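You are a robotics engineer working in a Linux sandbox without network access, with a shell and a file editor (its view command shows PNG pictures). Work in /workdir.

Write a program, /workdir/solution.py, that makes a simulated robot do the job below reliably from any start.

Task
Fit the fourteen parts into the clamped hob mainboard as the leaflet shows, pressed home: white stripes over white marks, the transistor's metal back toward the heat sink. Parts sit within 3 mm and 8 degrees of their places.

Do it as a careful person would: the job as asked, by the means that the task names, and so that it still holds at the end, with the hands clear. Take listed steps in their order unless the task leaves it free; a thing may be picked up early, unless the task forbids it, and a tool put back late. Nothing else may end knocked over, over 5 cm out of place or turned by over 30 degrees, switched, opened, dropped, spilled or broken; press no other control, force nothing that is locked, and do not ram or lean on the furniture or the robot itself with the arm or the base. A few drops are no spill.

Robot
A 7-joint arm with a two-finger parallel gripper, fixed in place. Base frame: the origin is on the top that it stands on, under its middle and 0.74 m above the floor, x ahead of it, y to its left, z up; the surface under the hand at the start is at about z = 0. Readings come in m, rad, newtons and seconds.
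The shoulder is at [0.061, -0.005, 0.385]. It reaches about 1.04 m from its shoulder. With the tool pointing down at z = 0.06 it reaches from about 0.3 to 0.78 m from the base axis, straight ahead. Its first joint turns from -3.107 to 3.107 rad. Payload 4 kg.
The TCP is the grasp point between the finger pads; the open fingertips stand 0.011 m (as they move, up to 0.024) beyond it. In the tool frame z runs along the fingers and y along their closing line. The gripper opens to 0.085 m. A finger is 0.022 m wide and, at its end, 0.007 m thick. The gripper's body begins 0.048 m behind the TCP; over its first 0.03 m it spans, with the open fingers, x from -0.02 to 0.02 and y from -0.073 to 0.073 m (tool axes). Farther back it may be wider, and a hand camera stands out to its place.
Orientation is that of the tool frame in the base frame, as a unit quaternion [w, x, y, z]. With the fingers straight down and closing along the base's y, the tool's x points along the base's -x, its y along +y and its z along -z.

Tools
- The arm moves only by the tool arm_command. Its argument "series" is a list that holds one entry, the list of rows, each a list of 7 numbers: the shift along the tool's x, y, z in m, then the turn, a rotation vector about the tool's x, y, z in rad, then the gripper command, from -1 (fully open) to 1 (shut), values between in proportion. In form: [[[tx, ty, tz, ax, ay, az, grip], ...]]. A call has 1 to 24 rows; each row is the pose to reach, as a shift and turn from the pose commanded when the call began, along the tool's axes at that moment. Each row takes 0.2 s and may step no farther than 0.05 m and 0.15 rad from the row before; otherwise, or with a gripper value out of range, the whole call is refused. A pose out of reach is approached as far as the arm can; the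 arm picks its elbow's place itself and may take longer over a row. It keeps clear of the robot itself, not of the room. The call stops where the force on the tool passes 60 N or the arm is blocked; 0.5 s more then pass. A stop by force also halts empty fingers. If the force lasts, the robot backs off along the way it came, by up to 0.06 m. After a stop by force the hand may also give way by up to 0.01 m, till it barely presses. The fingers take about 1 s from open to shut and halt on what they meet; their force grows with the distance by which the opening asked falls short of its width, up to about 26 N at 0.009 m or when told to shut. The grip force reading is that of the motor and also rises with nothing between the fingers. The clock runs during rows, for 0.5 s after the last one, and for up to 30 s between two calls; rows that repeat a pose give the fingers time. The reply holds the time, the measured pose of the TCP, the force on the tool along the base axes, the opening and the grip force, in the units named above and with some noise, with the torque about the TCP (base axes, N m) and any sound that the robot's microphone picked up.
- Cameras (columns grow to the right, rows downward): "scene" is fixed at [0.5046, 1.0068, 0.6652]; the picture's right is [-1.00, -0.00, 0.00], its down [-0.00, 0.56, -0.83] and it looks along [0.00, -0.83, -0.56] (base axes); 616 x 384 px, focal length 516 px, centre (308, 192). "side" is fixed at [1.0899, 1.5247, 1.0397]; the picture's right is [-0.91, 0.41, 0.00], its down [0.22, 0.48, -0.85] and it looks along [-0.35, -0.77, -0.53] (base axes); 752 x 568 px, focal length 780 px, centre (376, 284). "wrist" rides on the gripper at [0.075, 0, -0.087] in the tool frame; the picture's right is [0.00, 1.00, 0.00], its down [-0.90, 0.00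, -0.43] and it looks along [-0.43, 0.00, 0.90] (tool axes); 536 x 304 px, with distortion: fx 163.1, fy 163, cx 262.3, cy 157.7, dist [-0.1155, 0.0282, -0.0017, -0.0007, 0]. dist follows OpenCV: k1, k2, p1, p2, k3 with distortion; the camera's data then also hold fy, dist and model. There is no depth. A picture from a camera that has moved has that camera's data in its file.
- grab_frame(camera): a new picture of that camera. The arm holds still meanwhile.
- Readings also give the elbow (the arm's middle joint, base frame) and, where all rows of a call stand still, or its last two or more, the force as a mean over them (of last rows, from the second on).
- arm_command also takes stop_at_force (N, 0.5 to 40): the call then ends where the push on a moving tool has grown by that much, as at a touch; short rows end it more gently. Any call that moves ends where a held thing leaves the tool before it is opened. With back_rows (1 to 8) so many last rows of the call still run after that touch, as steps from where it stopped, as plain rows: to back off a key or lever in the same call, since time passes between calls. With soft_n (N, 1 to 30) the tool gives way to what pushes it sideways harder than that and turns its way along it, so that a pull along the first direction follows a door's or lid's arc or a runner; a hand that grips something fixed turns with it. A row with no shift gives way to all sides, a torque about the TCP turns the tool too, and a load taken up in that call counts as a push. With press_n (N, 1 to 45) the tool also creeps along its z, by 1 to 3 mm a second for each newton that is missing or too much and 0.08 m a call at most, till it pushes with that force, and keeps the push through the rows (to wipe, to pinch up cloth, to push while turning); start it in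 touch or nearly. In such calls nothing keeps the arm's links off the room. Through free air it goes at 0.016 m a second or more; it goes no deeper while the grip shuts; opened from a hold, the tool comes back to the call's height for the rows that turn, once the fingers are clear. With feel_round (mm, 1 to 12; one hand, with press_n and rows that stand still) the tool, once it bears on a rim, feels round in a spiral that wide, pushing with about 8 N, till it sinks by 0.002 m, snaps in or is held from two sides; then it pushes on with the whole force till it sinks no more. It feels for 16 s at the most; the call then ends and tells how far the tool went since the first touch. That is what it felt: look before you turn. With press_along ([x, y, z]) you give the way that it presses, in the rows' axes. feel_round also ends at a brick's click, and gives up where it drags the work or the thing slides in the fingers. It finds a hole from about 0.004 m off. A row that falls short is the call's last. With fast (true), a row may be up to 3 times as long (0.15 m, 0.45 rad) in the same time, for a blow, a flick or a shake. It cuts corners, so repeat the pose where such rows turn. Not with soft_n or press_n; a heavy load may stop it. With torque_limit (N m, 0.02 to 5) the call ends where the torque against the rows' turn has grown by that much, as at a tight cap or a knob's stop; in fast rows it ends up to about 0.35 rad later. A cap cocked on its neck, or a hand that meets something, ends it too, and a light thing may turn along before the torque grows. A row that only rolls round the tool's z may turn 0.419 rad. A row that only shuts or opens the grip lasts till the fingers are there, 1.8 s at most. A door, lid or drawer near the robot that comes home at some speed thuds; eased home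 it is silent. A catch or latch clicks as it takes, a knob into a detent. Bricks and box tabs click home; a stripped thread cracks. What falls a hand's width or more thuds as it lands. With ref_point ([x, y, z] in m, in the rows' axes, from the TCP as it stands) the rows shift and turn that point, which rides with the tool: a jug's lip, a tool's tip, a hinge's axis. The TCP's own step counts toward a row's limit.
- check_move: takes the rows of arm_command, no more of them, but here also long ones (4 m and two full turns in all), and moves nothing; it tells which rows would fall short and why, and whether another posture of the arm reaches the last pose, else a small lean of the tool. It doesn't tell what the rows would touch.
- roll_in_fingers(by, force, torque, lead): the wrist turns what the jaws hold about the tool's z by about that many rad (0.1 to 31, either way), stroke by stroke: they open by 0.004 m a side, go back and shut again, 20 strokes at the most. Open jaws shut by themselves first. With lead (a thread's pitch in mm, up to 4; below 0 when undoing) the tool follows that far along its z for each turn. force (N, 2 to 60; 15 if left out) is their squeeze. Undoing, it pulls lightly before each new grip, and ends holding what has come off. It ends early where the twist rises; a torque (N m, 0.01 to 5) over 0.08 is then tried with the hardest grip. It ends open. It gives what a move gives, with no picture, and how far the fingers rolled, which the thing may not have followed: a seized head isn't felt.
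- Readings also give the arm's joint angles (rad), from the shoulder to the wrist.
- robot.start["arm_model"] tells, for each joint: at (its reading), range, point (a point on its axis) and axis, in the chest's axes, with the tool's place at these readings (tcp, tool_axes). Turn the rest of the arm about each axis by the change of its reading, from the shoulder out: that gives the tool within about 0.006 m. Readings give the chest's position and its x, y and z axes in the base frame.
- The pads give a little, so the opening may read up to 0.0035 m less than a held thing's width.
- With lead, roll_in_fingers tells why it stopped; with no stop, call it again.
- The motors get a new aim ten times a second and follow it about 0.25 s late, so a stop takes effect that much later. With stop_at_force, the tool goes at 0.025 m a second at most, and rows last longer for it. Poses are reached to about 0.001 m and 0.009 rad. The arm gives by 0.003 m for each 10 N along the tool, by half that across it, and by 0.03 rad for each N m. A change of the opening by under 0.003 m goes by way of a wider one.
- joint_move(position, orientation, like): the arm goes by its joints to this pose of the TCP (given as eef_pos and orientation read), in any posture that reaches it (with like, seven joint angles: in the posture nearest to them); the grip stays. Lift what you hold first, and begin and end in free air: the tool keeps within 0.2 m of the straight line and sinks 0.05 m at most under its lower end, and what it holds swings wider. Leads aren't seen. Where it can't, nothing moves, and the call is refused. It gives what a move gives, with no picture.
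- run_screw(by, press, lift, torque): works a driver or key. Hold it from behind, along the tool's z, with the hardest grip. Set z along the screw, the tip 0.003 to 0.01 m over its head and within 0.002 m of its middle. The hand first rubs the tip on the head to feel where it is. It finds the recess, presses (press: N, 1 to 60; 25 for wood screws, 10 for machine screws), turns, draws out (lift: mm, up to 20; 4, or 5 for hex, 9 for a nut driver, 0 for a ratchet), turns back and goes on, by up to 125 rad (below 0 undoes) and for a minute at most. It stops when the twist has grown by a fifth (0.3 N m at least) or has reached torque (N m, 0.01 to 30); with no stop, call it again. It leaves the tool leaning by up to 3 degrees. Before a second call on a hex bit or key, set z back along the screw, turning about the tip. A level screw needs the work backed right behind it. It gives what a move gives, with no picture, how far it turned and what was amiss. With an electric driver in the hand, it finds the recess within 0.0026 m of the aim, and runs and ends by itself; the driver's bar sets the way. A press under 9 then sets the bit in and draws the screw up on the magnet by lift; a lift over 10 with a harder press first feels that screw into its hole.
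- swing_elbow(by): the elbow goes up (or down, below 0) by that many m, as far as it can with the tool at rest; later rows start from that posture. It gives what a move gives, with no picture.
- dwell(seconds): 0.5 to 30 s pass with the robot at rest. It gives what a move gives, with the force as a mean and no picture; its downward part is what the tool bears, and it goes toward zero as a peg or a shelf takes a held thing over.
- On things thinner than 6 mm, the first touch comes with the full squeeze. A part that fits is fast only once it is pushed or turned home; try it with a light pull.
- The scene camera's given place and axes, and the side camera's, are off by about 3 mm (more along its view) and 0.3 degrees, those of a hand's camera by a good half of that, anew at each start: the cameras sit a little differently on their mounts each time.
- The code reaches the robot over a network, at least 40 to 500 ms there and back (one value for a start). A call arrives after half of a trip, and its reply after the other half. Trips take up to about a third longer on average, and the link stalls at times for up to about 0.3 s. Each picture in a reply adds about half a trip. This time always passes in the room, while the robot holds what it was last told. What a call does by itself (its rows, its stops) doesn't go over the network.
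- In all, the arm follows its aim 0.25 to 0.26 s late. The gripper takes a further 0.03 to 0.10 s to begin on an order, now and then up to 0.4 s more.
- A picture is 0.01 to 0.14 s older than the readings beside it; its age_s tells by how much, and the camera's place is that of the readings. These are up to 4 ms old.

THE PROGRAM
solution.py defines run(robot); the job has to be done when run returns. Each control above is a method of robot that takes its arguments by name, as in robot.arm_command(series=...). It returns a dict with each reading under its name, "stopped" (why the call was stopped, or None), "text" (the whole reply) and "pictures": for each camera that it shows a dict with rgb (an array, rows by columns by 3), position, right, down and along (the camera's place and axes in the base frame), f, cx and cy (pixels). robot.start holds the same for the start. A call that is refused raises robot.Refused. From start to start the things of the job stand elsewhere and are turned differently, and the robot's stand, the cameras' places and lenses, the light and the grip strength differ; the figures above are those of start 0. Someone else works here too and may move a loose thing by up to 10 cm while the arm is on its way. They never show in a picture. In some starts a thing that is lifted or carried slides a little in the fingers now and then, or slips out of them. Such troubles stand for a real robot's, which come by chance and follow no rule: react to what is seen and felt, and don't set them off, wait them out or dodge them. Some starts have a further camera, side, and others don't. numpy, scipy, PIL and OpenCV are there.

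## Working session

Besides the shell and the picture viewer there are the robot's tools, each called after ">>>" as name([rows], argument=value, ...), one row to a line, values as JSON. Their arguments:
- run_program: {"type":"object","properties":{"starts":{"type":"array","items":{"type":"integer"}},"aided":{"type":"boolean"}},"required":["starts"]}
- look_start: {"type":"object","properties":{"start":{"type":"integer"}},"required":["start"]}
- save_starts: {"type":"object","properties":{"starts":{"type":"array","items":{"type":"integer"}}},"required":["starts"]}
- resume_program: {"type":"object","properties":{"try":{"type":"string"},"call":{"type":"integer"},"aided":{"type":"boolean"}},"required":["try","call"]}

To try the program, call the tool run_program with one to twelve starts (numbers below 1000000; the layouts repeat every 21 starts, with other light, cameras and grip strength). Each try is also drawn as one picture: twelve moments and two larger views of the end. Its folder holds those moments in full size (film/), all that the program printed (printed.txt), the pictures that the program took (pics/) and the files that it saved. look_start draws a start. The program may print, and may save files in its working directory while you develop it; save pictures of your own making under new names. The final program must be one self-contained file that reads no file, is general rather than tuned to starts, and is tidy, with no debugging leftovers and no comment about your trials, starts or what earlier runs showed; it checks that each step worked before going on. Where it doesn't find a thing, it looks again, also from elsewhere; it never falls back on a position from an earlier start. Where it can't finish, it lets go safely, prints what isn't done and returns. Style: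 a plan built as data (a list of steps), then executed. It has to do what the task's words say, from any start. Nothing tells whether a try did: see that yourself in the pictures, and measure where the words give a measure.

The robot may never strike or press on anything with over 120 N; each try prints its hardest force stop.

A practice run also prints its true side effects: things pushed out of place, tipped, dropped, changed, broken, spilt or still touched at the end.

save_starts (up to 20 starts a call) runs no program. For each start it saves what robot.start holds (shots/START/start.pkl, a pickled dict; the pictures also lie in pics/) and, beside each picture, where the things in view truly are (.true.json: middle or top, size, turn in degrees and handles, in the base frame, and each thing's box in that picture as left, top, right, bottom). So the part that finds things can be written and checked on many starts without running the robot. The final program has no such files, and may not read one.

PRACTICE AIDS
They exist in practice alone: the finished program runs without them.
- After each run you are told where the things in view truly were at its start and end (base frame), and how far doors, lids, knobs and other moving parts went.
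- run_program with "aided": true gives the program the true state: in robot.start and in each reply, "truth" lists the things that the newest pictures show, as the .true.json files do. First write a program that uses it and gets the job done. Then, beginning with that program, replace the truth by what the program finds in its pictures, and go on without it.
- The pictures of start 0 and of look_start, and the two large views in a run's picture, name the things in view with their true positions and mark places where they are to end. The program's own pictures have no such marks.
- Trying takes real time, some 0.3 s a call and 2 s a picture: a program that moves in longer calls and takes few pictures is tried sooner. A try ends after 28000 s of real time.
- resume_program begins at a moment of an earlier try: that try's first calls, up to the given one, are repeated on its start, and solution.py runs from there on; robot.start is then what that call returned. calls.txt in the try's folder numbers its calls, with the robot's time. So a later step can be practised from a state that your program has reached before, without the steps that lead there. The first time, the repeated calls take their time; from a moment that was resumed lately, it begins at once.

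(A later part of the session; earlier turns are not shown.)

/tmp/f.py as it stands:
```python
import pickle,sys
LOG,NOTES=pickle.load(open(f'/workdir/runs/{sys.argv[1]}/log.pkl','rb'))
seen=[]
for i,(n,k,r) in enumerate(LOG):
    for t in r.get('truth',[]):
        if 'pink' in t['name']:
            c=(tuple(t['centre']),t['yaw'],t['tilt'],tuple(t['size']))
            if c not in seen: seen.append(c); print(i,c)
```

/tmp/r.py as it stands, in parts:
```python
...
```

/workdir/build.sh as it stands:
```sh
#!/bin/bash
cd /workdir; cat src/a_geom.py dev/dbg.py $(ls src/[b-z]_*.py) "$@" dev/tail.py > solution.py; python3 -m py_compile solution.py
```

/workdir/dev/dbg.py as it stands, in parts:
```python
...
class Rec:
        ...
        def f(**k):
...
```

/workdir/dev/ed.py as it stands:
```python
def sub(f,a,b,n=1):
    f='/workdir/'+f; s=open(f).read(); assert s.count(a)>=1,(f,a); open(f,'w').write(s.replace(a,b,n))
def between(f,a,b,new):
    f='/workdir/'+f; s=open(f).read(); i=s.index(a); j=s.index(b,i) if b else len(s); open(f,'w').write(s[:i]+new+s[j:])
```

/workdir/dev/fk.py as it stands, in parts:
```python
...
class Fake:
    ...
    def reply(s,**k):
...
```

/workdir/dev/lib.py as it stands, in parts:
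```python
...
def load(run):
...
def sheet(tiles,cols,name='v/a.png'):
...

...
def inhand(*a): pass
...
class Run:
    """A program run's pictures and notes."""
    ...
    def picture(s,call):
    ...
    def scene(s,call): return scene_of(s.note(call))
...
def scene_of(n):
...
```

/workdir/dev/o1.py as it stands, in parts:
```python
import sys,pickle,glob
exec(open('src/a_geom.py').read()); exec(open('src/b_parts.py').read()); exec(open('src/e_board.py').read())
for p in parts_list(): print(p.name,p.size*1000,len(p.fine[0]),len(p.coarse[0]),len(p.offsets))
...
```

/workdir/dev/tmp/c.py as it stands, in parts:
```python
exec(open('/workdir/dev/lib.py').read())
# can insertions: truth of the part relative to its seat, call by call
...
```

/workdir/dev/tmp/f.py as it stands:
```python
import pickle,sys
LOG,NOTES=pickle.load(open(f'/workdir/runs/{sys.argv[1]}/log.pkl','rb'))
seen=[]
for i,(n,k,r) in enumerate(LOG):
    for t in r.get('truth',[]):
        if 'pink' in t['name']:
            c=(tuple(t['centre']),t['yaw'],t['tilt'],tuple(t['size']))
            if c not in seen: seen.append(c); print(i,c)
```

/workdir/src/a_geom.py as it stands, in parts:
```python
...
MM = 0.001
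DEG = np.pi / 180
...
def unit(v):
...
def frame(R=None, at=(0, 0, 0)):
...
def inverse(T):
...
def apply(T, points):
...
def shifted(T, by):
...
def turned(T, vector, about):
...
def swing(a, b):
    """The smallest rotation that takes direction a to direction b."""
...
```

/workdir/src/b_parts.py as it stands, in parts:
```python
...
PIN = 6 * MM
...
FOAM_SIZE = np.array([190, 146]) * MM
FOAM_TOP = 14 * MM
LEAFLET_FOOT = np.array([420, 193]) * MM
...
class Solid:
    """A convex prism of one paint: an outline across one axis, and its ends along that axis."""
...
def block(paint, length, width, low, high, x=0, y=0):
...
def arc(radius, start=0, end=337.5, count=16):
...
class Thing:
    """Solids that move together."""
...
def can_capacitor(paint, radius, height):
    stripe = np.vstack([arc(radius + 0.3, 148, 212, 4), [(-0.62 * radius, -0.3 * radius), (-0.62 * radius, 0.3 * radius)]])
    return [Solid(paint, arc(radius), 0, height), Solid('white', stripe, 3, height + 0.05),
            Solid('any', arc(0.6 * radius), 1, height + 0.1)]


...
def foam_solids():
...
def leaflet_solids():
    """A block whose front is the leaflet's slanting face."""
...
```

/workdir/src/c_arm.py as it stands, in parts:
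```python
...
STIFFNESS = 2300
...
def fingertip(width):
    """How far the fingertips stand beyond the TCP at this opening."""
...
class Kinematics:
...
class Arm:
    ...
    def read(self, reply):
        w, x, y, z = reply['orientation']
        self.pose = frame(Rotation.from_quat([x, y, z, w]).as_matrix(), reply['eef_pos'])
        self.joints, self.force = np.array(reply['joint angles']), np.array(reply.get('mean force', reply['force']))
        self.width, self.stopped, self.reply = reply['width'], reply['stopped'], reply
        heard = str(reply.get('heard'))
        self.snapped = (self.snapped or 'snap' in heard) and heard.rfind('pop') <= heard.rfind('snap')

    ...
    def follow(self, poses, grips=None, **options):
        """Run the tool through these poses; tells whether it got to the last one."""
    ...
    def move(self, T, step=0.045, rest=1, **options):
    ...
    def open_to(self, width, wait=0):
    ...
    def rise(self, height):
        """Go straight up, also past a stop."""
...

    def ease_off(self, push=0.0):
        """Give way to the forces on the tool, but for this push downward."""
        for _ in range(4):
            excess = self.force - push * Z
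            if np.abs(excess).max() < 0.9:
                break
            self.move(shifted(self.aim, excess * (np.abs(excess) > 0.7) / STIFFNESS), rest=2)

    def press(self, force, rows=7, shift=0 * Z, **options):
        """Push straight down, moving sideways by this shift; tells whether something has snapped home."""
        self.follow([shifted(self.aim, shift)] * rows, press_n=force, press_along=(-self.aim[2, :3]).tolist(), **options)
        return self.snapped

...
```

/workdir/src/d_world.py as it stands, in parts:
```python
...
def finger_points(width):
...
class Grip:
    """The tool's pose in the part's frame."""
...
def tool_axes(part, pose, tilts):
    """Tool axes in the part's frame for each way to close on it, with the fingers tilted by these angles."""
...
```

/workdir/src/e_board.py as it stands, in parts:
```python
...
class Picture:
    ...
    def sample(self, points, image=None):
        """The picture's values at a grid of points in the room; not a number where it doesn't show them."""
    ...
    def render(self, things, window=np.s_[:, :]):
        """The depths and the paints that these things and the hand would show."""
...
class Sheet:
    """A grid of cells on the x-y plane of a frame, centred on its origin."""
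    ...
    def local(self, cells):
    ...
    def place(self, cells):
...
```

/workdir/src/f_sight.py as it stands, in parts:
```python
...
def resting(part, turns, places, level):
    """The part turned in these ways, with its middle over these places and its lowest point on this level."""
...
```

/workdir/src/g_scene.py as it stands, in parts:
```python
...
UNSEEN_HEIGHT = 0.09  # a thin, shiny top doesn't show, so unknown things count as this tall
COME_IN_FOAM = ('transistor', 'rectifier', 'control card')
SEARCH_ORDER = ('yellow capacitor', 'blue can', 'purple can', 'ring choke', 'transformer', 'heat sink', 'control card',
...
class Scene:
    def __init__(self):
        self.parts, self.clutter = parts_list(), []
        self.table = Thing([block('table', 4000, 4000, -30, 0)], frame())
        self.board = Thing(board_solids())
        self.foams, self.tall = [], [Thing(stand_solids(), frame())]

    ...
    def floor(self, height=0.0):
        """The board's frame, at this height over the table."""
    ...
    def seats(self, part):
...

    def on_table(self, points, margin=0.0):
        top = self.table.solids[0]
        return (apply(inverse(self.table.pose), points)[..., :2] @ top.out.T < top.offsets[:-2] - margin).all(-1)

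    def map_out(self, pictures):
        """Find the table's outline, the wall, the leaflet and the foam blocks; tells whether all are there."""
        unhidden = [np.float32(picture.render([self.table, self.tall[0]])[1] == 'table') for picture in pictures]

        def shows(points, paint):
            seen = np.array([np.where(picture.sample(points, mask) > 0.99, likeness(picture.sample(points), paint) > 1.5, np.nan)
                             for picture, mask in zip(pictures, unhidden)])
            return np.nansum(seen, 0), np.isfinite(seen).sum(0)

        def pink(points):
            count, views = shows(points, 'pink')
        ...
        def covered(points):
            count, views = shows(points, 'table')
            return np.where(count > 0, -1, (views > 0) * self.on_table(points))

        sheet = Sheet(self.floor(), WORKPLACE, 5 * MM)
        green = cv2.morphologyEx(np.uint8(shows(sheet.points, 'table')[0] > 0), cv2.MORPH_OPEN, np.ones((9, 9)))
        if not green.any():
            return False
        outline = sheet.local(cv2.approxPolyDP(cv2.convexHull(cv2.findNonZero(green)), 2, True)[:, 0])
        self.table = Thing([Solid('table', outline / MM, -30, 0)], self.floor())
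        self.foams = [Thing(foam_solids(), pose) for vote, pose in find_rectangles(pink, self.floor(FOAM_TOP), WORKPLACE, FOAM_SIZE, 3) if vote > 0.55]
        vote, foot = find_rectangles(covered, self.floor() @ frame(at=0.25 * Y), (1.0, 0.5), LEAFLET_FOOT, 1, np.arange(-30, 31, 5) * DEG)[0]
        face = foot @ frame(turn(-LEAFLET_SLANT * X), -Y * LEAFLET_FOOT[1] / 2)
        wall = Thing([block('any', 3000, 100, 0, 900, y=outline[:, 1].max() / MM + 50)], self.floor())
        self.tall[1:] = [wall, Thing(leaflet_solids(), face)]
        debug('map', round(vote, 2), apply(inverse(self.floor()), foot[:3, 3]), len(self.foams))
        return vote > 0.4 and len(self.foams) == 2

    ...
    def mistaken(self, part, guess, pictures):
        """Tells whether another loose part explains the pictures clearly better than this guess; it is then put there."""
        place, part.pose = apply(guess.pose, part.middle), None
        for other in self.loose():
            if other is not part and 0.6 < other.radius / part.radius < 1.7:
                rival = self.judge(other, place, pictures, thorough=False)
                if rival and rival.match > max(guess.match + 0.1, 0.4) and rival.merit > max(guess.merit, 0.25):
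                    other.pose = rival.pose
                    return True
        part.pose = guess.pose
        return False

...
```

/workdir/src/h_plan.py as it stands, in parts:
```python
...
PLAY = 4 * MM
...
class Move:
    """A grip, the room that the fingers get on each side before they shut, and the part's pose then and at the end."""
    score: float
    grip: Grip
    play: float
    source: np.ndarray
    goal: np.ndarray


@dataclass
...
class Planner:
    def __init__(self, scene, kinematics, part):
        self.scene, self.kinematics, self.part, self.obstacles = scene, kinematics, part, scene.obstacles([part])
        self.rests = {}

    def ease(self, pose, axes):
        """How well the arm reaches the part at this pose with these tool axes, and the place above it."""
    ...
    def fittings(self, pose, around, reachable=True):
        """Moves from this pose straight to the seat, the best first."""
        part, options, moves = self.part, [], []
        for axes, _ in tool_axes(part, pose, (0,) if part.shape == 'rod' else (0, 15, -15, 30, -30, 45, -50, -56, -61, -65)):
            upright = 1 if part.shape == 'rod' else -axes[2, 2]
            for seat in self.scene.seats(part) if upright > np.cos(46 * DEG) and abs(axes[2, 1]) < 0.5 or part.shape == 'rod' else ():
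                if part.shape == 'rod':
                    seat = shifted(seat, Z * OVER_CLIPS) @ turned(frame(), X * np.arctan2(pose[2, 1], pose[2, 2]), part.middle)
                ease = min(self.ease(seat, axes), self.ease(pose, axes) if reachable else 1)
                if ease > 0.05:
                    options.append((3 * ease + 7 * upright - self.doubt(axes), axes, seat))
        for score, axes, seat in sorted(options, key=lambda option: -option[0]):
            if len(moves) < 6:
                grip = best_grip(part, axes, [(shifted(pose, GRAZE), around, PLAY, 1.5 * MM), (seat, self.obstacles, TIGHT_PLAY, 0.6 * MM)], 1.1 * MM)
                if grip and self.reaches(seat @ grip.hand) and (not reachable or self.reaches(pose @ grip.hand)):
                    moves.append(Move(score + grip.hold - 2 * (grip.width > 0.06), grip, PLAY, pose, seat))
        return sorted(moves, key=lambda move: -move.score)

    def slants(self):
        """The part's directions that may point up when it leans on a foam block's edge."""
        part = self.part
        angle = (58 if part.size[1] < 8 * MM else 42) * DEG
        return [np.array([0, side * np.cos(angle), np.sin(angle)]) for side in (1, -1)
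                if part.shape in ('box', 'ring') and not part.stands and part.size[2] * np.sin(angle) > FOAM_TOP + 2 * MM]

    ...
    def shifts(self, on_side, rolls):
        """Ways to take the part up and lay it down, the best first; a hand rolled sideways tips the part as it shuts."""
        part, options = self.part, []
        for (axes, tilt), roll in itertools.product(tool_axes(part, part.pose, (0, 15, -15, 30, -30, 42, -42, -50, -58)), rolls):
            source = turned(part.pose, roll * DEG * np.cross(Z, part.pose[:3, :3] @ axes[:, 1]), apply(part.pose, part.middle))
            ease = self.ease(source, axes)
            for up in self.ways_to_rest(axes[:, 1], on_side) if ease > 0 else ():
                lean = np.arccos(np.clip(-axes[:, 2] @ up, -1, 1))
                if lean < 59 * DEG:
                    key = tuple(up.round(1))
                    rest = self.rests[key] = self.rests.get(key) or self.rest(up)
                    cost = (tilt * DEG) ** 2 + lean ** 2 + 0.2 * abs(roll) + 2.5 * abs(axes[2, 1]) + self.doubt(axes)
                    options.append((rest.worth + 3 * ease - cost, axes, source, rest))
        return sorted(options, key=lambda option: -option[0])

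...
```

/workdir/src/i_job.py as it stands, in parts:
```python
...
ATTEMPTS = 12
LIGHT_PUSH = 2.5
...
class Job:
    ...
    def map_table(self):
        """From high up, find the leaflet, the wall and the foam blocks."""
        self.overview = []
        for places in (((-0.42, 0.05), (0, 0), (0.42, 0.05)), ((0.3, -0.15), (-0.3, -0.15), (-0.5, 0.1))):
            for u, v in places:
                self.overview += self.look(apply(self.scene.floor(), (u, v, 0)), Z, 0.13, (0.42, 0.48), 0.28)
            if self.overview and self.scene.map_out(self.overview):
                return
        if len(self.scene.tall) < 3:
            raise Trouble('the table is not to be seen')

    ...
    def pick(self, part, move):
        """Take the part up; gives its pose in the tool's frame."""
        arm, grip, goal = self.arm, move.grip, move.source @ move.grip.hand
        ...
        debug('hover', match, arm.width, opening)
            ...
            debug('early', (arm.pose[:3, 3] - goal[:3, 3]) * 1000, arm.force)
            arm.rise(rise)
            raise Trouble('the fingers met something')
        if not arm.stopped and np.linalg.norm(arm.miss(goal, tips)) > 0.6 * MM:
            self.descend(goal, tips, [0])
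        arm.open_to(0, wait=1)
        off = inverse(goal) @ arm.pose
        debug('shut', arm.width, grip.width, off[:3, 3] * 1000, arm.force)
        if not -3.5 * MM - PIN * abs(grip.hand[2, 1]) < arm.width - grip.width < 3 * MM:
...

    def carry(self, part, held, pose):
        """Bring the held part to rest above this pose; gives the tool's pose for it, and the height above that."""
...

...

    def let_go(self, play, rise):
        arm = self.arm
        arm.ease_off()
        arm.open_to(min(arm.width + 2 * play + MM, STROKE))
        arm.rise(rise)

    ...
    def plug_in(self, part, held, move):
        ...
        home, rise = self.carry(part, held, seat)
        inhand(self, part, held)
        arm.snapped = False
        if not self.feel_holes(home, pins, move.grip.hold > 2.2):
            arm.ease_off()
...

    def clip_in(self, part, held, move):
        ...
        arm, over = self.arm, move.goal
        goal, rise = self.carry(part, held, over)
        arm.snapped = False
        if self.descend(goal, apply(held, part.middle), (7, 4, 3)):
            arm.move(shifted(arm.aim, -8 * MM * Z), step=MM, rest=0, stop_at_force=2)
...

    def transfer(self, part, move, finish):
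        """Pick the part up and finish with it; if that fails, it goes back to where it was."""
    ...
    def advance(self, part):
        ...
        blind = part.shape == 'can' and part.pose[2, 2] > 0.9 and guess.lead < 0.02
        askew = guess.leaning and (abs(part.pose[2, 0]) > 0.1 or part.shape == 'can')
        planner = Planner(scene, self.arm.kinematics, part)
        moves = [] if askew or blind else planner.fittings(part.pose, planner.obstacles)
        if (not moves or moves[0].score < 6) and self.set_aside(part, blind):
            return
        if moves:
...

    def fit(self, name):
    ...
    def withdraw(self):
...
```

View /workdir/v/a.png

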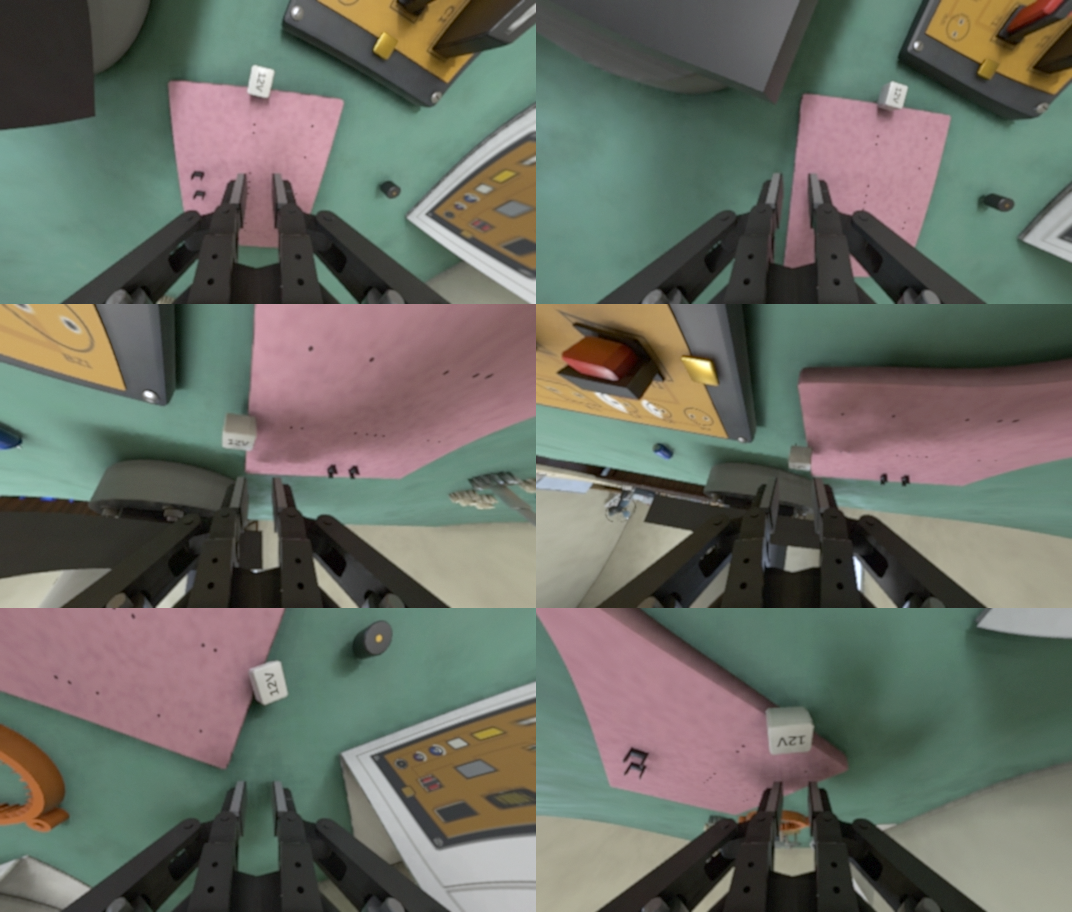

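```bash
cd /workdir && python3 - <<'E'
exec(open('dev/ed.py').read())
# A
sub('src/c_arm.py',"""        self.width, self.stopped, self.reply = reply['width'], reply['stopped'], reply
""","""        self.width, self.stopped, self.reply = reply['width'], reply['stopped'], reply
""")
between('src/c_arm.py',"    def ease_off(","    def press(",'''    def ease_off(self, push=0.0):
        """Give way to the forces on the tool, but for this push downward."""
        force = np.array(self.reply['force'])
        for _ in range(3):
            excess = force - push * Z
            if np.abs(excess).max() < 1.2:
                break
            self.move(shifted(self.aim, 0.85 * excess * (np.abs(excess) > 0.8) / STIFFNESS), rest=2)
            force = self.force

''')
sub('src/i_job.py',"""    def let_go(self, play, rise):
        arm = self.arm
        arm.ease_off()
""","""    def let_go(self, play, rise):
        arm = self.arm
        arm.ease_off(LIGHT_PUSH if arm.snapped else 0.5)
""")
sub('src/i_job.py',"""        arm.open_to(0, wait=1)
        off =""","""        arm.open_to(0, wait=1)
        arm.snapped = False
        off =""")
sub('src/i_job.py',"""        inhand(self, part, held)
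        arm.snapped = False
""","""        inhand(self, part, held)
""")
sub('src/i_job.py',"""        goal, rise = self.carry(part, held, over)
        arm.snapped = False
""","""        goal, rise = self.carry(part, held, over)
""")
# B
sub('src/g_scene.py',"""        self.table = Thing([block('table', 4000, 4000, -30, 0)], frame())
""","""        self.table, self.green = BOUNDLESS_TABLE, np.zeros((0, 3))
""")
sub('src/g_scene.py',"""COME_IN_FOAM =""","""BOUNDLESS_TABLE = Thing([block('table', 4000, 4000, -30, 0)], frame())
COME_IN_FOAM =""")
sub('src/g_scene.py',"picture.render([self.table, self.tall[0]])","picture.render([BOUNDLESS_TABLE, self.tall[0]])")
sub('src/g_scene.py',"""        outline = sheet.local(cv2.approxPolyDP(cv2.convexHull(cv2.findNonZero(green)), 2, True)[:, 0])
""","""        self.green = np.vstack([self.green, sheet.place(cv2.convexHull(cv2.findNonZero(green))[:, 0])])
        outline = cv2.approxPolyDP(cv2.convexHull(np.float32(apply(inverse(sheet.pose), self.green)[:, :2])), 0.01, True)[:, 0]
""")
sub('src/g_scene.py',"""        wall = Thing([block('any', 3000, 100, 0, 900, y=outline[:, 1].max() / MM + 50)], self.floor())
""","""        behind = max(outline[:, 1].max(), apply(inverse(self.floor()), foot[:3, 3])[1] + LEAFLET_FOOT[1] / 2)
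        wall = Thing([block('any', 3000, 100, 0, 900, y=behind / MM + 50)], self.floor())
""")
sub('src/g_scene.py',"""        unhidden = [np.float32(""","""        if not pictures:
            return False
        unhidden = [np.float32(""")
sub('src/i_job.py',"((0.3, -0.15), (-0.3, -0.15), (-0.5, 0.1))):","((0.38, 0.25), (0.3, -0.15), (-0.3, -0.15), (-0.38, 0.25))):")
sub('src/i_job.py',"if self.overview and self.scene.map_out(self.overview):","if self.scene.map_out(self.overview):")
# C
sub('src/g_scene.py',"""                if rival and rival.match > max(guess.match + 0.1, 0.4) and rival.merit > max(guess.merit, 0.25):
""","""                if rival and rival.match > max(guess.match + 0.1, 0.4) and rival.merit > max(guess.merit, 0.25) \\
                        and np.linalg.norm(apply(rival.pose, other.middle) - place) < 0.6 * other.radius:
""")
# G
between('src/b_parts.py',"    stripe = np.vstack(","    return [Solid(paint, arc(radius)","    stripe = np.vstack([arc(radius + 0.2, 134, 226, 6), arc(0.62 * radius, 226, 134, 2)])\n")
sub('src/b_parts.py',"Solid('white', stripe, 3,","Solid('white', stripe, 4,")
# J
sub('src/h_plan.py','''    source: np.ndarray
    goal: np.ndarray
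''','''    source: np.ndarray
    goal: np.ndarray
    lever: np.ndarray = None
''')
sub('src/h_plan.py','''    def slants(self):''','''    def levering(self, inward):
        """The move for a part that sticks in a foam block's edge: deep in the fingers, with one of them over the block."""
        part, moves = self.part, []
        pose = resting(part, (swing(part.pose[:3, 2], Z) @ part.pose[:3, :3])[None], apply(part.pose, part.middle), FOAM_TOP - PIN)[0]
        axis = max((X, -X, Y, -Y), key=lambda axis: pose[:3, :3] @ axis @ inward)
        width = abs(part.size @ axis)
        for y, seat in itertools.product((axis, -axis), self.scene.seats(part)):
            axes = np.stack([np.cross(Z, y), y, -Z], 1)
            grip = Grip(frame(axes, Z * (fingertip(width) + 1.5 * MM)), width, 3)
            moves.append(Move(min(self.ease(pose, axes), self.ease(seat, axes)), grip, PLAY, pose, seat, pose[:3, :3] @ axis))
        return max(moves, key=lambda move: move.score)

    def slants(self):''')
sub('src/g_scene.py','''    def on_table(self''','''    def edge_holding(self, part):
        """The direction into the foam block in whose edge the part's pins stick, if they do."""
        for foam in self.foams if part.pose[2, 2] > 0.95 and len(part.pins) else ():
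            x, y, z = apply(inverse(foam.pose), part.pose[:3, 3])
            beyond = np.abs((x, y)) - FOAM_SIZE / 2
            if abs(z) < PIN / 2 and abs(beyond.max()) < np.abs(part.pins).max() + 4 * MM:
                return -foam.pose[:3, beyond.argmax()] * np.sign((x, y)[beyond.argmax()])
        return None

    def on_table(self''')
sub('src/i_job.py','''    def carry(self''','''    def lever_out(self, inward):
        """Tip the hand over its inner fingertip, which keeps the foam down while the pins come out."""
        arm = self.arm
        arm.press(7)
        upright = arm.aim
        pivot = apply(upright, Z * fingertip(arm.width)) + inward * (arm.width / 2 + 7 * MM)
        arm.follow([turned(upright, angle * DEG * np.cross(Z, inward), pivot) for angle in range(2, 39, 2)],
                   press_n=7, press_along=(-upright[2, :3]).tolist())
        arm.rise(0.012)
        arm.move(shifted(upright, 0.018 * Z))

    def carry(self''')
sub('src/i_job.py','''        arm.rise(rise)
        return inverse(grip.hand''','''        if move.lever is not None:
            self.lever_out(move.lever)
        arm.rise(rise)
        return inverse(grip.hand''')
sub('src/i_job.py','''        moves = [] if askew or blind else planner''','''        inward = scene.edge_holding(part)
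        if inward is not None:
            return self.transfer(part, planner.levering(inward), self.plug_in)
        moves = [] if askew or blind else planner''')
E
cat > dev/x4.py <<'E'

def run(robot):
    L,N=pickle.load(open('/workdir/runs/014_start2/log.pkl','rb')); n=[n for n in N if n['kind']=='survey'][0]
    job=Job(robot); S=job.scene; job.gains,job.mount=n['gains'],n['mount']
    S.board.pose=n['board']; S.table=Thing([Solid('table',n['table'][0]/MM,-30,0)],n['table'][1])
    S.foams=[Thing(foam_solids(),p) for p in n['foams']]; S.clutter=n['clutter']
    S.tall[1:]=[Thing([block('any',3000,100,0,900,y=n['wall'][1]/MM)],n['tall'][1]),Thing(leaflet_solids(),n['tall'][2])]
    for p in S.parts: p.pose,p.fitted=n['poses'][p.name]
    job.surveys=1
    global ATTEMPTS; ATTEMPTS=1
    try: job.fit('relay')
    except Trouble as e: print(e)
    job.withdraw()
E
./build.sh dev/x4.py && echo ok
```

```text
ok
```

>>> run_program(starts=[2], aided=true)

```text
start 2: the program ran to its end; ended at 43 s after 11 calls; force stops 0; side effects: none; picture: runs/015_start2/film.png
truly, at the start (base frame, m): heat sink middle [0.495, -0.086, 0.019], turned 102.0 degrees; power transistor middle [0.447, -0.277, 0.022], turned 180.0 degrees; rectifier module middle [-0.133, -0.235, 0.021], turned -164.0 degrees; ring choke middle [0.498, -0.417, 0.008], turned 132.0 degrees; black film capacitor middle [0.016, -0.418, 0.009], turned -46.0 degrees; control card middle [-0.139, -0.288, 0.025], turned -164.0 degrees; grey film capacitor middle [0.251, -0.156, 0.01], turned 10.0 degrees; small transformer middle [0.213, -0.398, 0.014], turned 175.0 degrees; ceramic fuse middle [0.097, -0.377, 0.003], turned 19.0 degrees; yellow film capacitor middle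 [0.541, -0.26, 0.007], turned 91.0 degrees; white relay middle [-0.041, -0.21, 0.02], turned -170.0 degrees; blue can capacitor middle [0.147, -0.11, 0.007], turned -176.0 degrees; purple can capacitor middle [0.332, -0.427, 0.006], turned -170.0 degrees; buzzer middle [-0.083, -0.384, 0.01], turned 137.0 degrees; pink parts block middle [0.385, -0.277, 0.007], turned 180.0 degrees
truly, at the end (base frame, m): heat sink middle [0.495, -0.086, 0.019], turned 102.0 degrees; power transistor middle [0.447, -0.277, 0.022], turned 180.0 degrees; rectifier module middle [-0.133, -0.235, 0.021], turned -164.0 degrees; ring choke middle [0.498, -0.417, 0.008], turned 132.0 degrees; black film capacitor middle [0.016, -0.418, 0.009], turned -46.0 degrees; control card middle [-0.139, -0.288, 0.025], turned -164.0 degrees; grey film capacitor middle [0.251, -0.156, 0.01], turned 10.0 degrees; small transformer middle [0.213, -0.398, 0.014], turned 175.0 degrees; ceramic fuse middle [0.097, -0.377, 0.003], turned 19.0 degrees; yellow film capacitor middle [0.541, -0.26, 0.007], turned 91.0 degrees; white relay middle [-0.041, -0.21, 0.02], turned -170.0 degrees; blue can capacitor middle [0.147, -0.11, 0.007], turned -176.0 degrees; purple can capacitor middle [0.332, -0.427, 0.006], turned -170.0 degrees; buzzer middle [-0.083, -0.384, 0.01], turned 137.0 degrees; pink parts block middle [-0.138, -0.236, 0.012], turned -164.0 degrees; sun gear shaft middle [-0.41, -0.232, 0.04], turned 180.0 degrees
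relay: the arm finds no way there; trying again
the relay is not fitted
cpu 12 wall 36 calls 11
```

```bash
cd /workdir && cat runs/015_start2/debug.txt | cut -c1-200; python3 - <<'E'
exec(open('/workdir/dev/lib.py').read())
R=Run('015_start2'); n=R.N[-1]; S=scene_of(n); p=[p for p in S.parts if p.name=='relay'][0]
print(p.pose, S.edge_holding(p), [apply(inverse(f.pose),p.pose[:3,3]) for f in S.foams])
st=pickle.load(open('shots/2/start.pkl','rb')); K=Kinematics(st); print(K.shoulder)
P=Planner(S,K,p); m=P.levering(S.edge_holding(p)); print(m, m.source@m.grip.hand)
for y in (X,-X,Y,-Y):
    axes=np.stack([np.cross(Z,y),y,-Z],1); print(y,P.ease(m.source,axes),[P.ease(s,axes) for s in S.seats(p)])
E
```

```text
#0 ===== relay 0.0
#0 travel 0 28 [ 0.31  0.67  0.8   1.52 -0.51  1.16 -2.56] [-1.91  0.76  0.    2.34 -0.    0.03 -2.8 ]
#4 travel 0 13 [-1.51  0.83  0.56  2.37 -1.51  0.4  -1.3 ] [-2.05  0.88  0.46  2.21 -0.75  0.5  -2.36]
#6 travel 0 63 [-1.8   1.02  0.85  2.23 -1.09  0.78 -2.01] [-1.74  0.95 -0.    2.18  0.55  0.61  0.02]
#10 inspect relay 3 (0.61, 0.72, 0.022, True, 'at [171.0, -72.1, 22.7] up [-0.13, -0.01, 0.99] yaw 8', 'ERR [0.8, 0.7, -0.3] dyaw -1 tilt 7/0')
#10 spot yellow capacitor []
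#10 spot blue can []
#10 spot purple can []
#10 spot ring choke []
#10 spot transformer []
#10 spot heat sink []
#10 spot control card []
#10 spot black capacitor []
#10 spot grey capacitor []
#10 spot rectifier []
#10 spot transistor []
#10 spot buzzer []
#10 spot fuse []
#10 move relay plug_in -inf 3 0.019 0.004 [[1.0, 0.0, 0.0], [-0.0, -0.0, -1.0]] at [4.0, -42.0, 28.0] up [0.0, 0.0, 1.0] yaw 0
#10 NOWAY 0
#10 TROUBLE the arm finds no way there
[[-0.9803  0.1526 -0.1251 -0.0396]
 [-0.1498 -0.9882 -0.0317 -0.2091]
 [-0.1284 -0.0124  0.9916  0.0148]
 [ 0.      0.      0.      1.    ]] [-0.9592 -0.2827  0.    ] [array([ 0.424 , -0.0664,  0.0008]), array([-0.1021,  0.0024,  0.0008])]
[0.0602 0.0001 0.385 ]
Move(score=-inf, grip=Grip(hand=array([[ 0.    ,  1.    , -0.    ,  0.    ],
       [ 1.    ,  0.    , -0.    ,  0.    ],
       [ 0.    ,  0.    , -1.    ,  0.0256],
       [ 0.    ,  0.    ,  0.    ,  1.    ]]), width=0.019, hold=3), play=0.004, source=array([[-0.9884,  0.1519, -0.    , -0.0406],
       [-0.1519, -0.9884, -0.    , -0.2094],
       [-0.    , -0.    ,  1.    ,  0.014 ],
       [ 0.    ,  0.    ,  0.    ,  1.    ]]), goal=array([[-1.    , -0.0014,  0.    ,  0.1264],
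       [ 0.0014, -1.    ,  0.    , -0.2398],
       [ 0.    ,  0.    ,  1.    ,  0.02  ],
       [ 0.    ,  0.    ,  0.    ,  1.    ]]), lever=array([-0.9884, -0.1519, -0.    ])) [[ 0.1519 -0.9884  0.     -0.0406]
 [-0.9884 -0.1519  0.     -0.2094]
 [-0.     -0.     -1.      0.0396]
 [ 0.      0.      0.      1.    ]]
[1. 0. 0.] -inf [-inf, -inf]
[-1. -0. -0.] -inf [-inf, -inf]
[0. 1. 0.] -inf [-inf, -inf]
[-0. -1. -0.] -inf [-inf, -inf]
```

```bash
cd /workdir && python3 - <<'E'
exec(open('dev/ed.py').read())
between('src/h_plan.py','    def levering(','    def slants(','')
sub('src/h_plan.py','    lever: np.ndarray = None\n','')
sub('src/h_plan.py','''        self.rests = {}
''','''        self.rests, self.inward = {}, scene.edge_holding(part)

    def approaches(self, pose, tilts):
        """Tool axes and their tilts; a part that sticks in a foam block's edge is taken with one finger over the block."""
        return [(axes, tilt) for axes, tilt in tool_axes(self.part, pose, tilts)
                if self.inward is None or pose is not self.part.pose or abs(pose[:3, :3] @ axes[:, 1] @ self.inward) > 0.7]
''')
sub('src/h_plan.py','for axes, _ in tool_axes(part, pose, (0,)','for axes, _ in self.approaches(pose, (0,)')
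sub('src/h_plan.py','itertools.product(tool_axes(part, part.pose, (0, 15','itertools.product(self.approaches(part.pose, (0, 15')
sub('src/i_job.py','''        inward = scene.edge_holding(part)
        if inward is not None:
            return self.transfer(part, planner.levering(inward), self.plug_in)
''','')
sub('src/i_job.py','''        askew = guess.leaning and (abs(part.pose[2, 0]) > 0.1 or part.shape == 'can')
''','''        askew = guess.leaning and (abs(part.pose[2, 0]) > 0.1 or part.shape == 'can')
        if scene.edge_holding(part) is not None:
            upright = swing(part.pose[:3, 2], Z) @ part.pose[:3, :3]
            part.pose, askew = resting(part, upright[None], apply(part.pose, part.middle), FOAM_TOP - PIN)[0], False
''')
sub('src/i_job.py','''        if move.lever is not None:
            self.lever_out(move.lever)
''','''        if (inward := self.scene.edge_holding(part)) is not None:
            self.lever_out(inward)
''')
between('src/i_job.py','    def lever_out(','    def carry(','''    def lever_out(self, inward):
        """Tip the hand over its inner fingertip, which keeps the foam down while the pins come out."""
        arm = self.arm
        arm.press(7)
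        upright = arm.aim
        points = apply(upright, finger_points(arm.width))
        pivot = points[np.argmax(points @ (inward - 3 * Z))]
        axis = unit(np.cross(Z, upright[:3, 1] * (upright[:3, 1] @ inward)))
        arm.follow([turned(upright, angle * DEG * axis, pivot) for angle in range(2, 39, 2)],
                   press_n=7, press_along=(-upright[2, :3]).tolist())
        arm.rise(0.012)
        arm.move(shifted(upright, 0.018 * Z))

''')
E
./build.sh dev/x4.py && echo ok
```

```text
ok
```

>>> run_program(starts=[2], aided=true)

```text
start 2: the program ran to its end; ended at 143 s after 56 calls; force stops 0; side effects: none; picture: runs/016_start2/film.png
truly, at the start (base frame, m): heat sink middle [0.495, -0.086, 0.019], turned 102.0 degrees; power transistor middle [0.447, -0.277, 0.022], turned 180.0 degrees; rectifier module middle [-0.133, -0.235, 0.021], turned -164.0 degrees; ring choke middle [0.498, -0.417, 0.008], turned 132.0 degrees; black film capacitor middle [0.016, -0.418, 0.009], turned -46.0 degrees; control card middle [-0.139, -0.288, 0.025], turned -164.0 degrees; grey film capacitor middle [0.251, -0.156, 0.01], turned 10.0 degrees; small transformer middle [0.213, -0.398, 0.014], turned 175.0 degrees; ceramic fuse middle [0.097, -0.377, 0.003], turned 19.0 degrees; yellow film capacitor middle [0.541, -0.26, 0.007], turned 91.0 degrees; white relay middle [-0.041, -0.21, 0.02], turned -170.0 degrees; blue can capacitor middle [0.147, -0.11, 0.007], turned -176.0 degrees; purple can capacitor middle [0.332, -0.427, 0.006], turned -170.0 degrees; buzzer middle [-0.083, -0.384, 0.01], turned 137.0 degrees; pink parts block middle [0.385, -0.277, 0.007], turned 180.0 degrees
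truly, at the end (base frame, m): heat sink middle [0.495, -0.086, 0.019], turned 102.0 degrees; power transistor middle [0.447, -0.277, 0.022], turned 180.0 degrees; rectifier module middle [-0.132, -0.238, 0.021], turned -161.0 degrees; ring choke middle [0.498, -0.417, 0.008], turned 132.0 degrees; black film capacitor middle [0.016, -0.418, 0.009], turned -46.0 degrees; control card middle [-0.135, -0.291, 0.025], turned -161.0 degrees; grey film capacitor middle [0.251, -0.156, 0.01], turned 10.0 degrees; small transformer middle [0.213, -0.398, 0.014], turned 175.0 degrees; ceramic fuse middle [0.097, -0.377, 0.003], turned 19.0 degrees; yellow film capacitor middle [0.541, -0.26, 0.007], turned 91.0 degrees; white relay middle [-0.041, -0.209, 0.019], turned -170.0 degrees; blue can capacitor middle [0.147, -0.11, 0.007], turned -176.0 degrees; purple can capacitor middle [0.332, -0.427, 0.006], turned -170.0 degrees; buzzer middle [-0.083, -0.384, 0.01], turned 137.0 degrees; pink parts block middle [-0.137, -0.239, 0.012], turned -161.0 degrees; leaflet middle [0.097, -0.548, 0.133], turned -180.0 degrees
relay: the pins do not find their holes; trying again
the relay is not fitted
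cpu 14 wall 157 calls 56
```

```bash
cd /workdir && grep -v " spot " runs/016_start2/debug.txt | cut -c1-200 | head -40; python3 /tmp/r.py 016_start2 14 28 relay | cut -c1-260; python3 /tmp/f.py 016_start2
```

```text
#0 ===== relay 0.0
#0 travel 0 28 [ 0.31  0.67  0.8   1.52 -0.51  1.16 -2.56] [-1.91  0.76  0.    2.34 -0.    0.03 -2.8 ]
#4 travel 0 13 [-1.52  0.83  0.55  2.37 -1.51  0.4  -1.3 ] [-2.05  0.88  0.46  2.21 -0.75  0.5  -2.36]
#6 travel 0 63 [-1.8   1.02  0.85  2.23 -1.09  0.78 -2.  ] [-1.74  0.95 -0.    2.18  0.55  0.61  0.02]
#10 inspect relay 3 (0.61, 0.74, 0.024, True, 'at [170.9, -72.3, 22.7] up [0.11, 0.02, 0.99] yaw -171', 'ERR [0.9, 0.9, -0.3] dyaw 178 tilt 6/0')
#10 move relay plug_in 11.2 3.8 0.019 0.004 [[-1.0, -0.0, -0.0], [0.0, 0.3, -1.0]] at [4.0, -42.0, 28.0] up [0.0, 0.0, 1.0] yaw 180
#10 travel 0 11 [-1.72  0.95  0.04  2.18  0.51  0.6   0.06] [-1.86  0.8   0.    2.33  0.42  0.28  0.03]
#12 hover 0.5403297 0.0269 0.027
#13   descend 20.10678108968417 [ 0.2  1.  20.2] 0.001 True
#14   descend 3 [-0.9  0.3  2.6] 0.001 True
#15   descend 0 [ 0.2 -0.2 -0.2] 0.001 True
#16 shut 0.0189 0.019 [ 0.4714 -0.0586 -0.27  ] [-0.49  0.01  0.41]
#21 travel 0 10 [-1.89  0.75 -0.02  2.33  0.41  0.33  0.05] [-1.37  0.81  0.    2.24 -0.15  0.35 -0.05]
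#24 inhand relay [ 0.5  0.3 -6.6] dyaw 1 tilt 3 toolz [ 0.  -0.3 -1. ] match -0.016036836
#25   descend 21.617826355465468 [-0.9  0.  21.4] 0.006 True
#26   descend 9 [ 0.2 -0.3 20.1] 0.004 False
#26 touch [-0.2  0.3 20.1] True
#32 pressed [-0.4  1.2 19.4] [-0.  -0.6  7.7] 0.02 False
#34   slide [ 1.   0.7 19.5] [-0.8  0.3  1.4] -0.06
#35   slide [ 1.9  0.5 19.3] [-1.2  0.2  1.1] -0.01
#36   slide [ 1.1  0.4 19.5] [0.3 0.2 1.6] 0.0
#37   slide [-0.3 -0.1 19.7] [0.2 0.3 0.8] 0.03
#38   slide [-0.1  1.2 19.5] [-0.8 -0.8  1. ] -0.02
#39   slide [ 0.   1.9 19.4] [-0.9 -0.5  1.7] -0.01
#40   slide [ 0.2  3.1 19.3] [-0.6 -0.5  1.2] 0.01
#41   slide [ 0.2  3.9 19.4] [-0.4 -0.9  1.7] 0.04
#42   slide [ 0.1  3.4 19.4] [-0.1  0.3  1.3] -0.02
#43   slide [-0.1  2.7 19.6] [0.2 0.2 1.1] -0.02
#44   slide [ 0.5  1.2 19.4] [-0.6  0.2  2.3] -0.03
#45   slide [ 0.3  0.1 19.3] [0.2 0.2 1.2] -0.01
#46   slide [-0.1 -1.5 19.3] [0.1 0.5 1.9] 0.01
#47   slide [-0.3 -2.8 19.5] [-0.   0.3  1. ] 0.01
#48   slide [-0.2 -3.7 19.5] [0.2 0.7 0.9] 0.01
#50 inhand relay [ 0.  -0.2 -5. ] dyaw 0 tilt 2 toolz [-0.  -0.3 -1. ] match None
#50 travel 0 11 [-1.48  0.76 -0.14  2.25  0.1   0.39 -0.3 ] [-1.86  0.82 -0.    2.32  0.44  0.26 -0.  ]
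#53   descend 2 [0.  0.4 5.1] 0.002 False
#53 down [0.0579 0.409  5.1   ] [-0.2 -0.3  0.2] stopped in row 5: the force on the tool changed by as much as was asked; the commanded pose now lies on the row's line, as far along as the tool got
#55 TROUBLE the pins do not find their holes
14 arm_command 2 [ 1.0897 -0.8014  2.4404  0.      0.      0.      0.3647] {'stop_at_force': 3} [ -39.4 -214.5   41.1] [-0.9, -0.5, 0.9] None 0.0269 None None [([-0.041, -0.21, 0.02], 0, -170.0)]
15 arm_command 2 [0. 0. 0. 0. 0. 0. 1.] {} [ -39.5 -214.8   41.4] [-0.4, -1.2, 0.3] [-0.49, 0.01, 0.41] 0.0189 None None [([-0.04, -0.21, 0.02], 0, -171.0)]
16 arm_command 7 [0. 0. 0. 0. 0. 0. 1.] {'press_n': 7} [ -39.5 -214.8   41.3] [-0.3, 0.4, 5.5] [0.1, -0.32, 6.39] 0.0189 None None [([-0.04, -0.21, 0.02], 0, -171.0)]
17 arm_command 19 [-1.1414 19.5065 -4.2547  0.6406  0.     -0.1718  1.    ] {'press_n': 7} [ -57.1 -217.6   43.8] [1.7, -0.2, 11.1] None 0.0214 None None [([-0.043, -0.21, 0.022], 19, -169.0)]
18 arm_command 2 [-2.4707 -7.3382 -9.1677  0.      0.      0.      1.    ] {} [ -58.  -217.4   51.9] [-0.5, 0.0, 0.1] None 0.0209 None None [([-0.044, -0.21, 0.029], 21, -168.0)]
19 arm_command 7 [  2.055  -16.241    7.8648  -0.6381   0.0005   0.1698   1.    ] {} [ -40.7 -215.1   55.5] [-0.7, 0.1, -1.0] None 0.0194 None None [([-0.042, -0.21, 0.026], 5, -170.0)]
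20 arm_command 4 [ -6.5052   0.0577 -24.2493   0.       0.       0.       1.    ] {} [ -40.9 -214.8   80.1] [-0.6, 0.6, -1.2] None 0.0194 None None [([-0.043, -0.209, 0.051], 6, -170.0)]
21 arm_command 10 [  59.3453 -159.1636    4.9328    0.043    -0.0002    0.1515    1.    ] {} [ 125.6 -245.4   69. ] [-0.1, 0.5, 19.4] [-0.15, 1.4, 19.5] 0.0194 None None [([0.125, -0.24, 0.04], 3, -179.0)]
22 arm_command 1 [0. 0. 0. 0. 0. 0. 1.] {} [ 125.5 -245.4   69. ] [-1.2, 1.3, 19.1] [-1.1, 1.6, 19.44] 0.0194 None None [([0.125, -0.24, 0.04], 3, -179.0)]
23 grab_frame   {'camera': 'wrist'} [0] None None None None None [([0.125, -0.24, 0.04], 3, -179.0)]
24 arm_command 2 [ 0.1311 -0.9486 -0.037   0.      0.      0.      1.    ] {'stop_at_force': 3} [ 125.6 -245.5   68.8] [-2.3, 0.8, 19.7] None 0.0194 None None [([0.125, -0.24, 0.04], 4, -179.0)]
25 arm_command 5 [ 3.2957 -0.96   11.9726  0.      0.      0.      1.    ] {'stop_at_force': 3} [ 126.6 -245.8   67.5] [-0.3, -0.5, 0.6] None 0.0194 None stopped in row 3: the force on the tool changed by [([0.126, -0.24, 0.04], 3, -179.0)]
26 arm_command 7 [0. 0. 0. 0. 0. 0. 1.] {'press_n': 9} [ 125.9 -245.5   67.2] [-0.5, -0.4, 8.6] [-0.04, -0.33, 7.52] 0.0194 None None [([0.126, -0.24, 0.04], 3, -179.0)]
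27 arm_command 3 [0. 0. 0. 0. 0. 0. 1.] {'press_n': 12, 'feel_round': 4} [ 125.7 -246.5   66.8] [5.7, 4.7, 6.8] [-0.12, 0.12, 6.88] 0.0194 None None [([0.126, -0.241, 0.039], 2, -180.0)]
28 arm_command 3 [-2.1077 -2.1058 -1.0502  0.      0.      0.      1.    ] {} [ 125.8 -246.4   66.7] [-1.1, 1.2, 4.3] [-0.75, 0.93, 3.93] 0.0194 None None [([0.126, -0.241, 0.039], 3, -180.0)]
0 ((-0.138, -0.236, 0.012), -164.0, 0, (0.19, 0.146, 0.024))
15 ((-0.137, -0.236, 0.012), -164.0, 0, (0.19, 0.146, 0.024))
18 ((-0.137, -0.236, 0.016), -164.0, 2, (0.19, 0.146, 0.024))
19 ((-0.133, -0.231, 0.053), -165.0, 22, (0.19, 0.146, 0.024))
20 ((-0.134, -0.236, 0.074), -163.0, 19, (0.19, 0.146, 0.024))
21 ((0.027, -0.25, 0.052), -173.0, 12, (0.19, 0.146, 0.024))
21 ((0.385, -0.277, 0.007), 180.0, 0, (0.19, 0.146, 0.014))
22 ((0.027, -0.25, 0.051), -173.0, 12, (0.19, 0.146, 0.024))
23 ((0.027, -0.25, 0.051), -173.0, 11, (0.19, 0.146, 0.024))
24 ((0.026, -0.25, 0.05), -173.0, 11, (0.19, 0.146, 0.024))
25 ((0.027, -0.247, 0.044), -175.0, 7, (0.19, 0.146, 0.024))
26 ((0.025, -0.246, 0.04), -175.0, 4, (0.19, 0.146, 0.024))
27 ((0.026, -0.253, 0.035), -172.0, 1, (0.19, 0.146, 0.024))
29 ((0.027, -0.253, 0.035), -172.0, 1, (0.19, 0.146, 0.024))
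33 ((0.025, -0.253, 0.035), -172.0, 1, (0.19, 0.146, 0.024))
35 ((0.025, -0.253, 0.035), -171.0, 1, (0.19, 0.146, 0.024))
36 ((0.026, -0.253, 0.035), -171.0, 1, (0.19, 0.146, 0.024))
39 ((0.026, -0.254, 0.035), -173.0, 1, (0.19, 0.146, 0.024))
42 ((0.026, -0.253, 0.035), -173.0, 1, (0.19, 0.146, 0.024))
45 ((0.026, -0.252, 0.035), -171.0, 1, (0.19, 0.146, 0.024))
46 ((0.027, -0.252, 0.035), -170.0, 1, (0.19, 0.146, 0.024))
48 ((0.027, -0.252, 0.048), -170.0, 0, (0.19, 0.146, 0.024))
49 ((0.027, -0.251, 0.047), -170.0, 0, (0.19, 0.146, 0.024))
50 ((-0.138, -0.241, 0.018), -162.0, 3, (0.19, 0.146, 0.024))
52 ((-0.137, -0.239, 0.012), -161.0, 0, (0.19, 0.146, 0.024))
```

View /workdir/runs/016_start2/film.png

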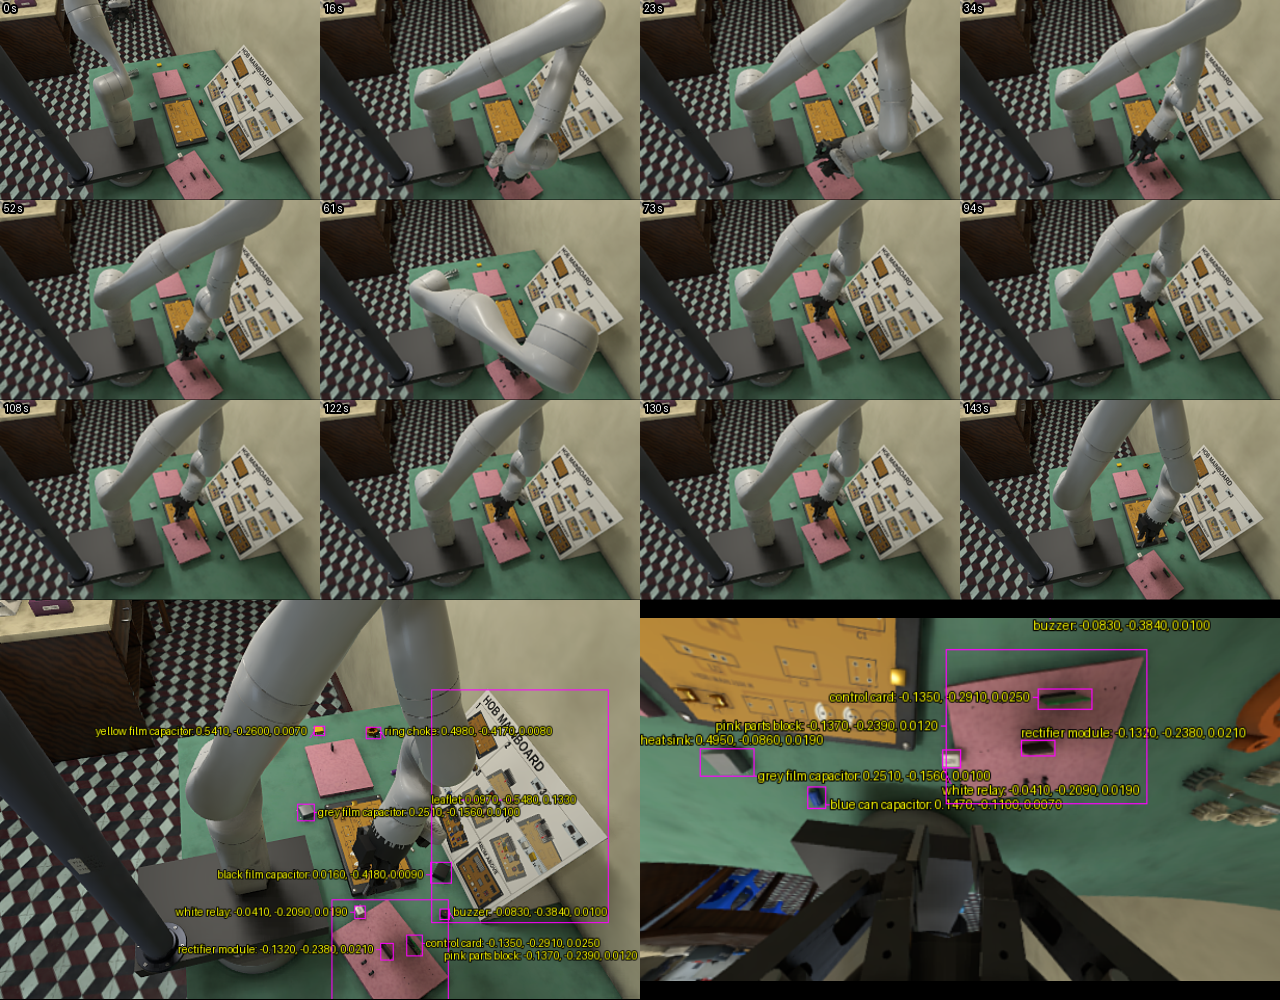

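```bash
cd /workdir && python3 - <<'E'
exec(open('/workdir/dev/lib.py').read())
tiles=[]
for name,a,b,c in (('016_start2',0,13,(-0.041,-0.21,0.017)),('014_start2',343,383,(-0.15,-0.383,0.016))):
    R=Run(name)
    for call in [k for k in R.files if a<=k<=b][:4]:
        P=R.picture(call); c=np.array(c); z=unit(c-P.pose[:3,3]); x=unit(np.cross(z,Z)); y=np.cross(z,x)
        s=Sheet(frame(np.stack([x,y,z],1),c),(0.06,0.06),0.06/300)
        tiles.append(np.clip(255*(np.nan_to_num(P.sample(s.points))/200).clip(0)**0.6,0,255).astype(np.uint8))
sheet(tiles,4)
import json
for s in (2,23):
    for t in json.load(open(f'/workdir/shots/{s}/pics/000_scene.true.json'))['things']:
        if 'relay' in t['name'] or 'pink' in t['name']: print(s,t)
E
```

```text
2 {'name': 'white relay', 'centre': [-0.041, -0.21, 0.02], 'size': [0.019, 0.016, 0.022], 'yaw': -170.0, 'tilt': 0, 'foot_top_z': [0.009, 0.031], 'box': [341, 294, 352, 306]}
2 {'name': 'pink parts block', 'centre': [0.385, -0.277, 0.007], 'size': [0.19, 0.146, 0.014], 'yaw': 180.0, 'tilt': 0, 'foot_top_z': [0.0, 0.014], 'box': [293, 133, 360, 191]}
23 {'name': 'white relay', 'centre': [-0.041, -0.21, 0.02], 'size': [0.019, 0.016, 0.022], 'yaw': -170.0, 'tilt': 0, 'foot_top_z': [0.009, 0.031], 'box': [387, 131, 395, 140]}
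23 {'name': 'pink parts block', 'centre': [0.385, -0.277, 0.007], 'size': [0.19, 0.146, 0.014], 'yaw': -180.0, 'tilt': 0, 'foot_top_z': [0.0, 0.014], 'box': [225, 172, 313, 250]}
```

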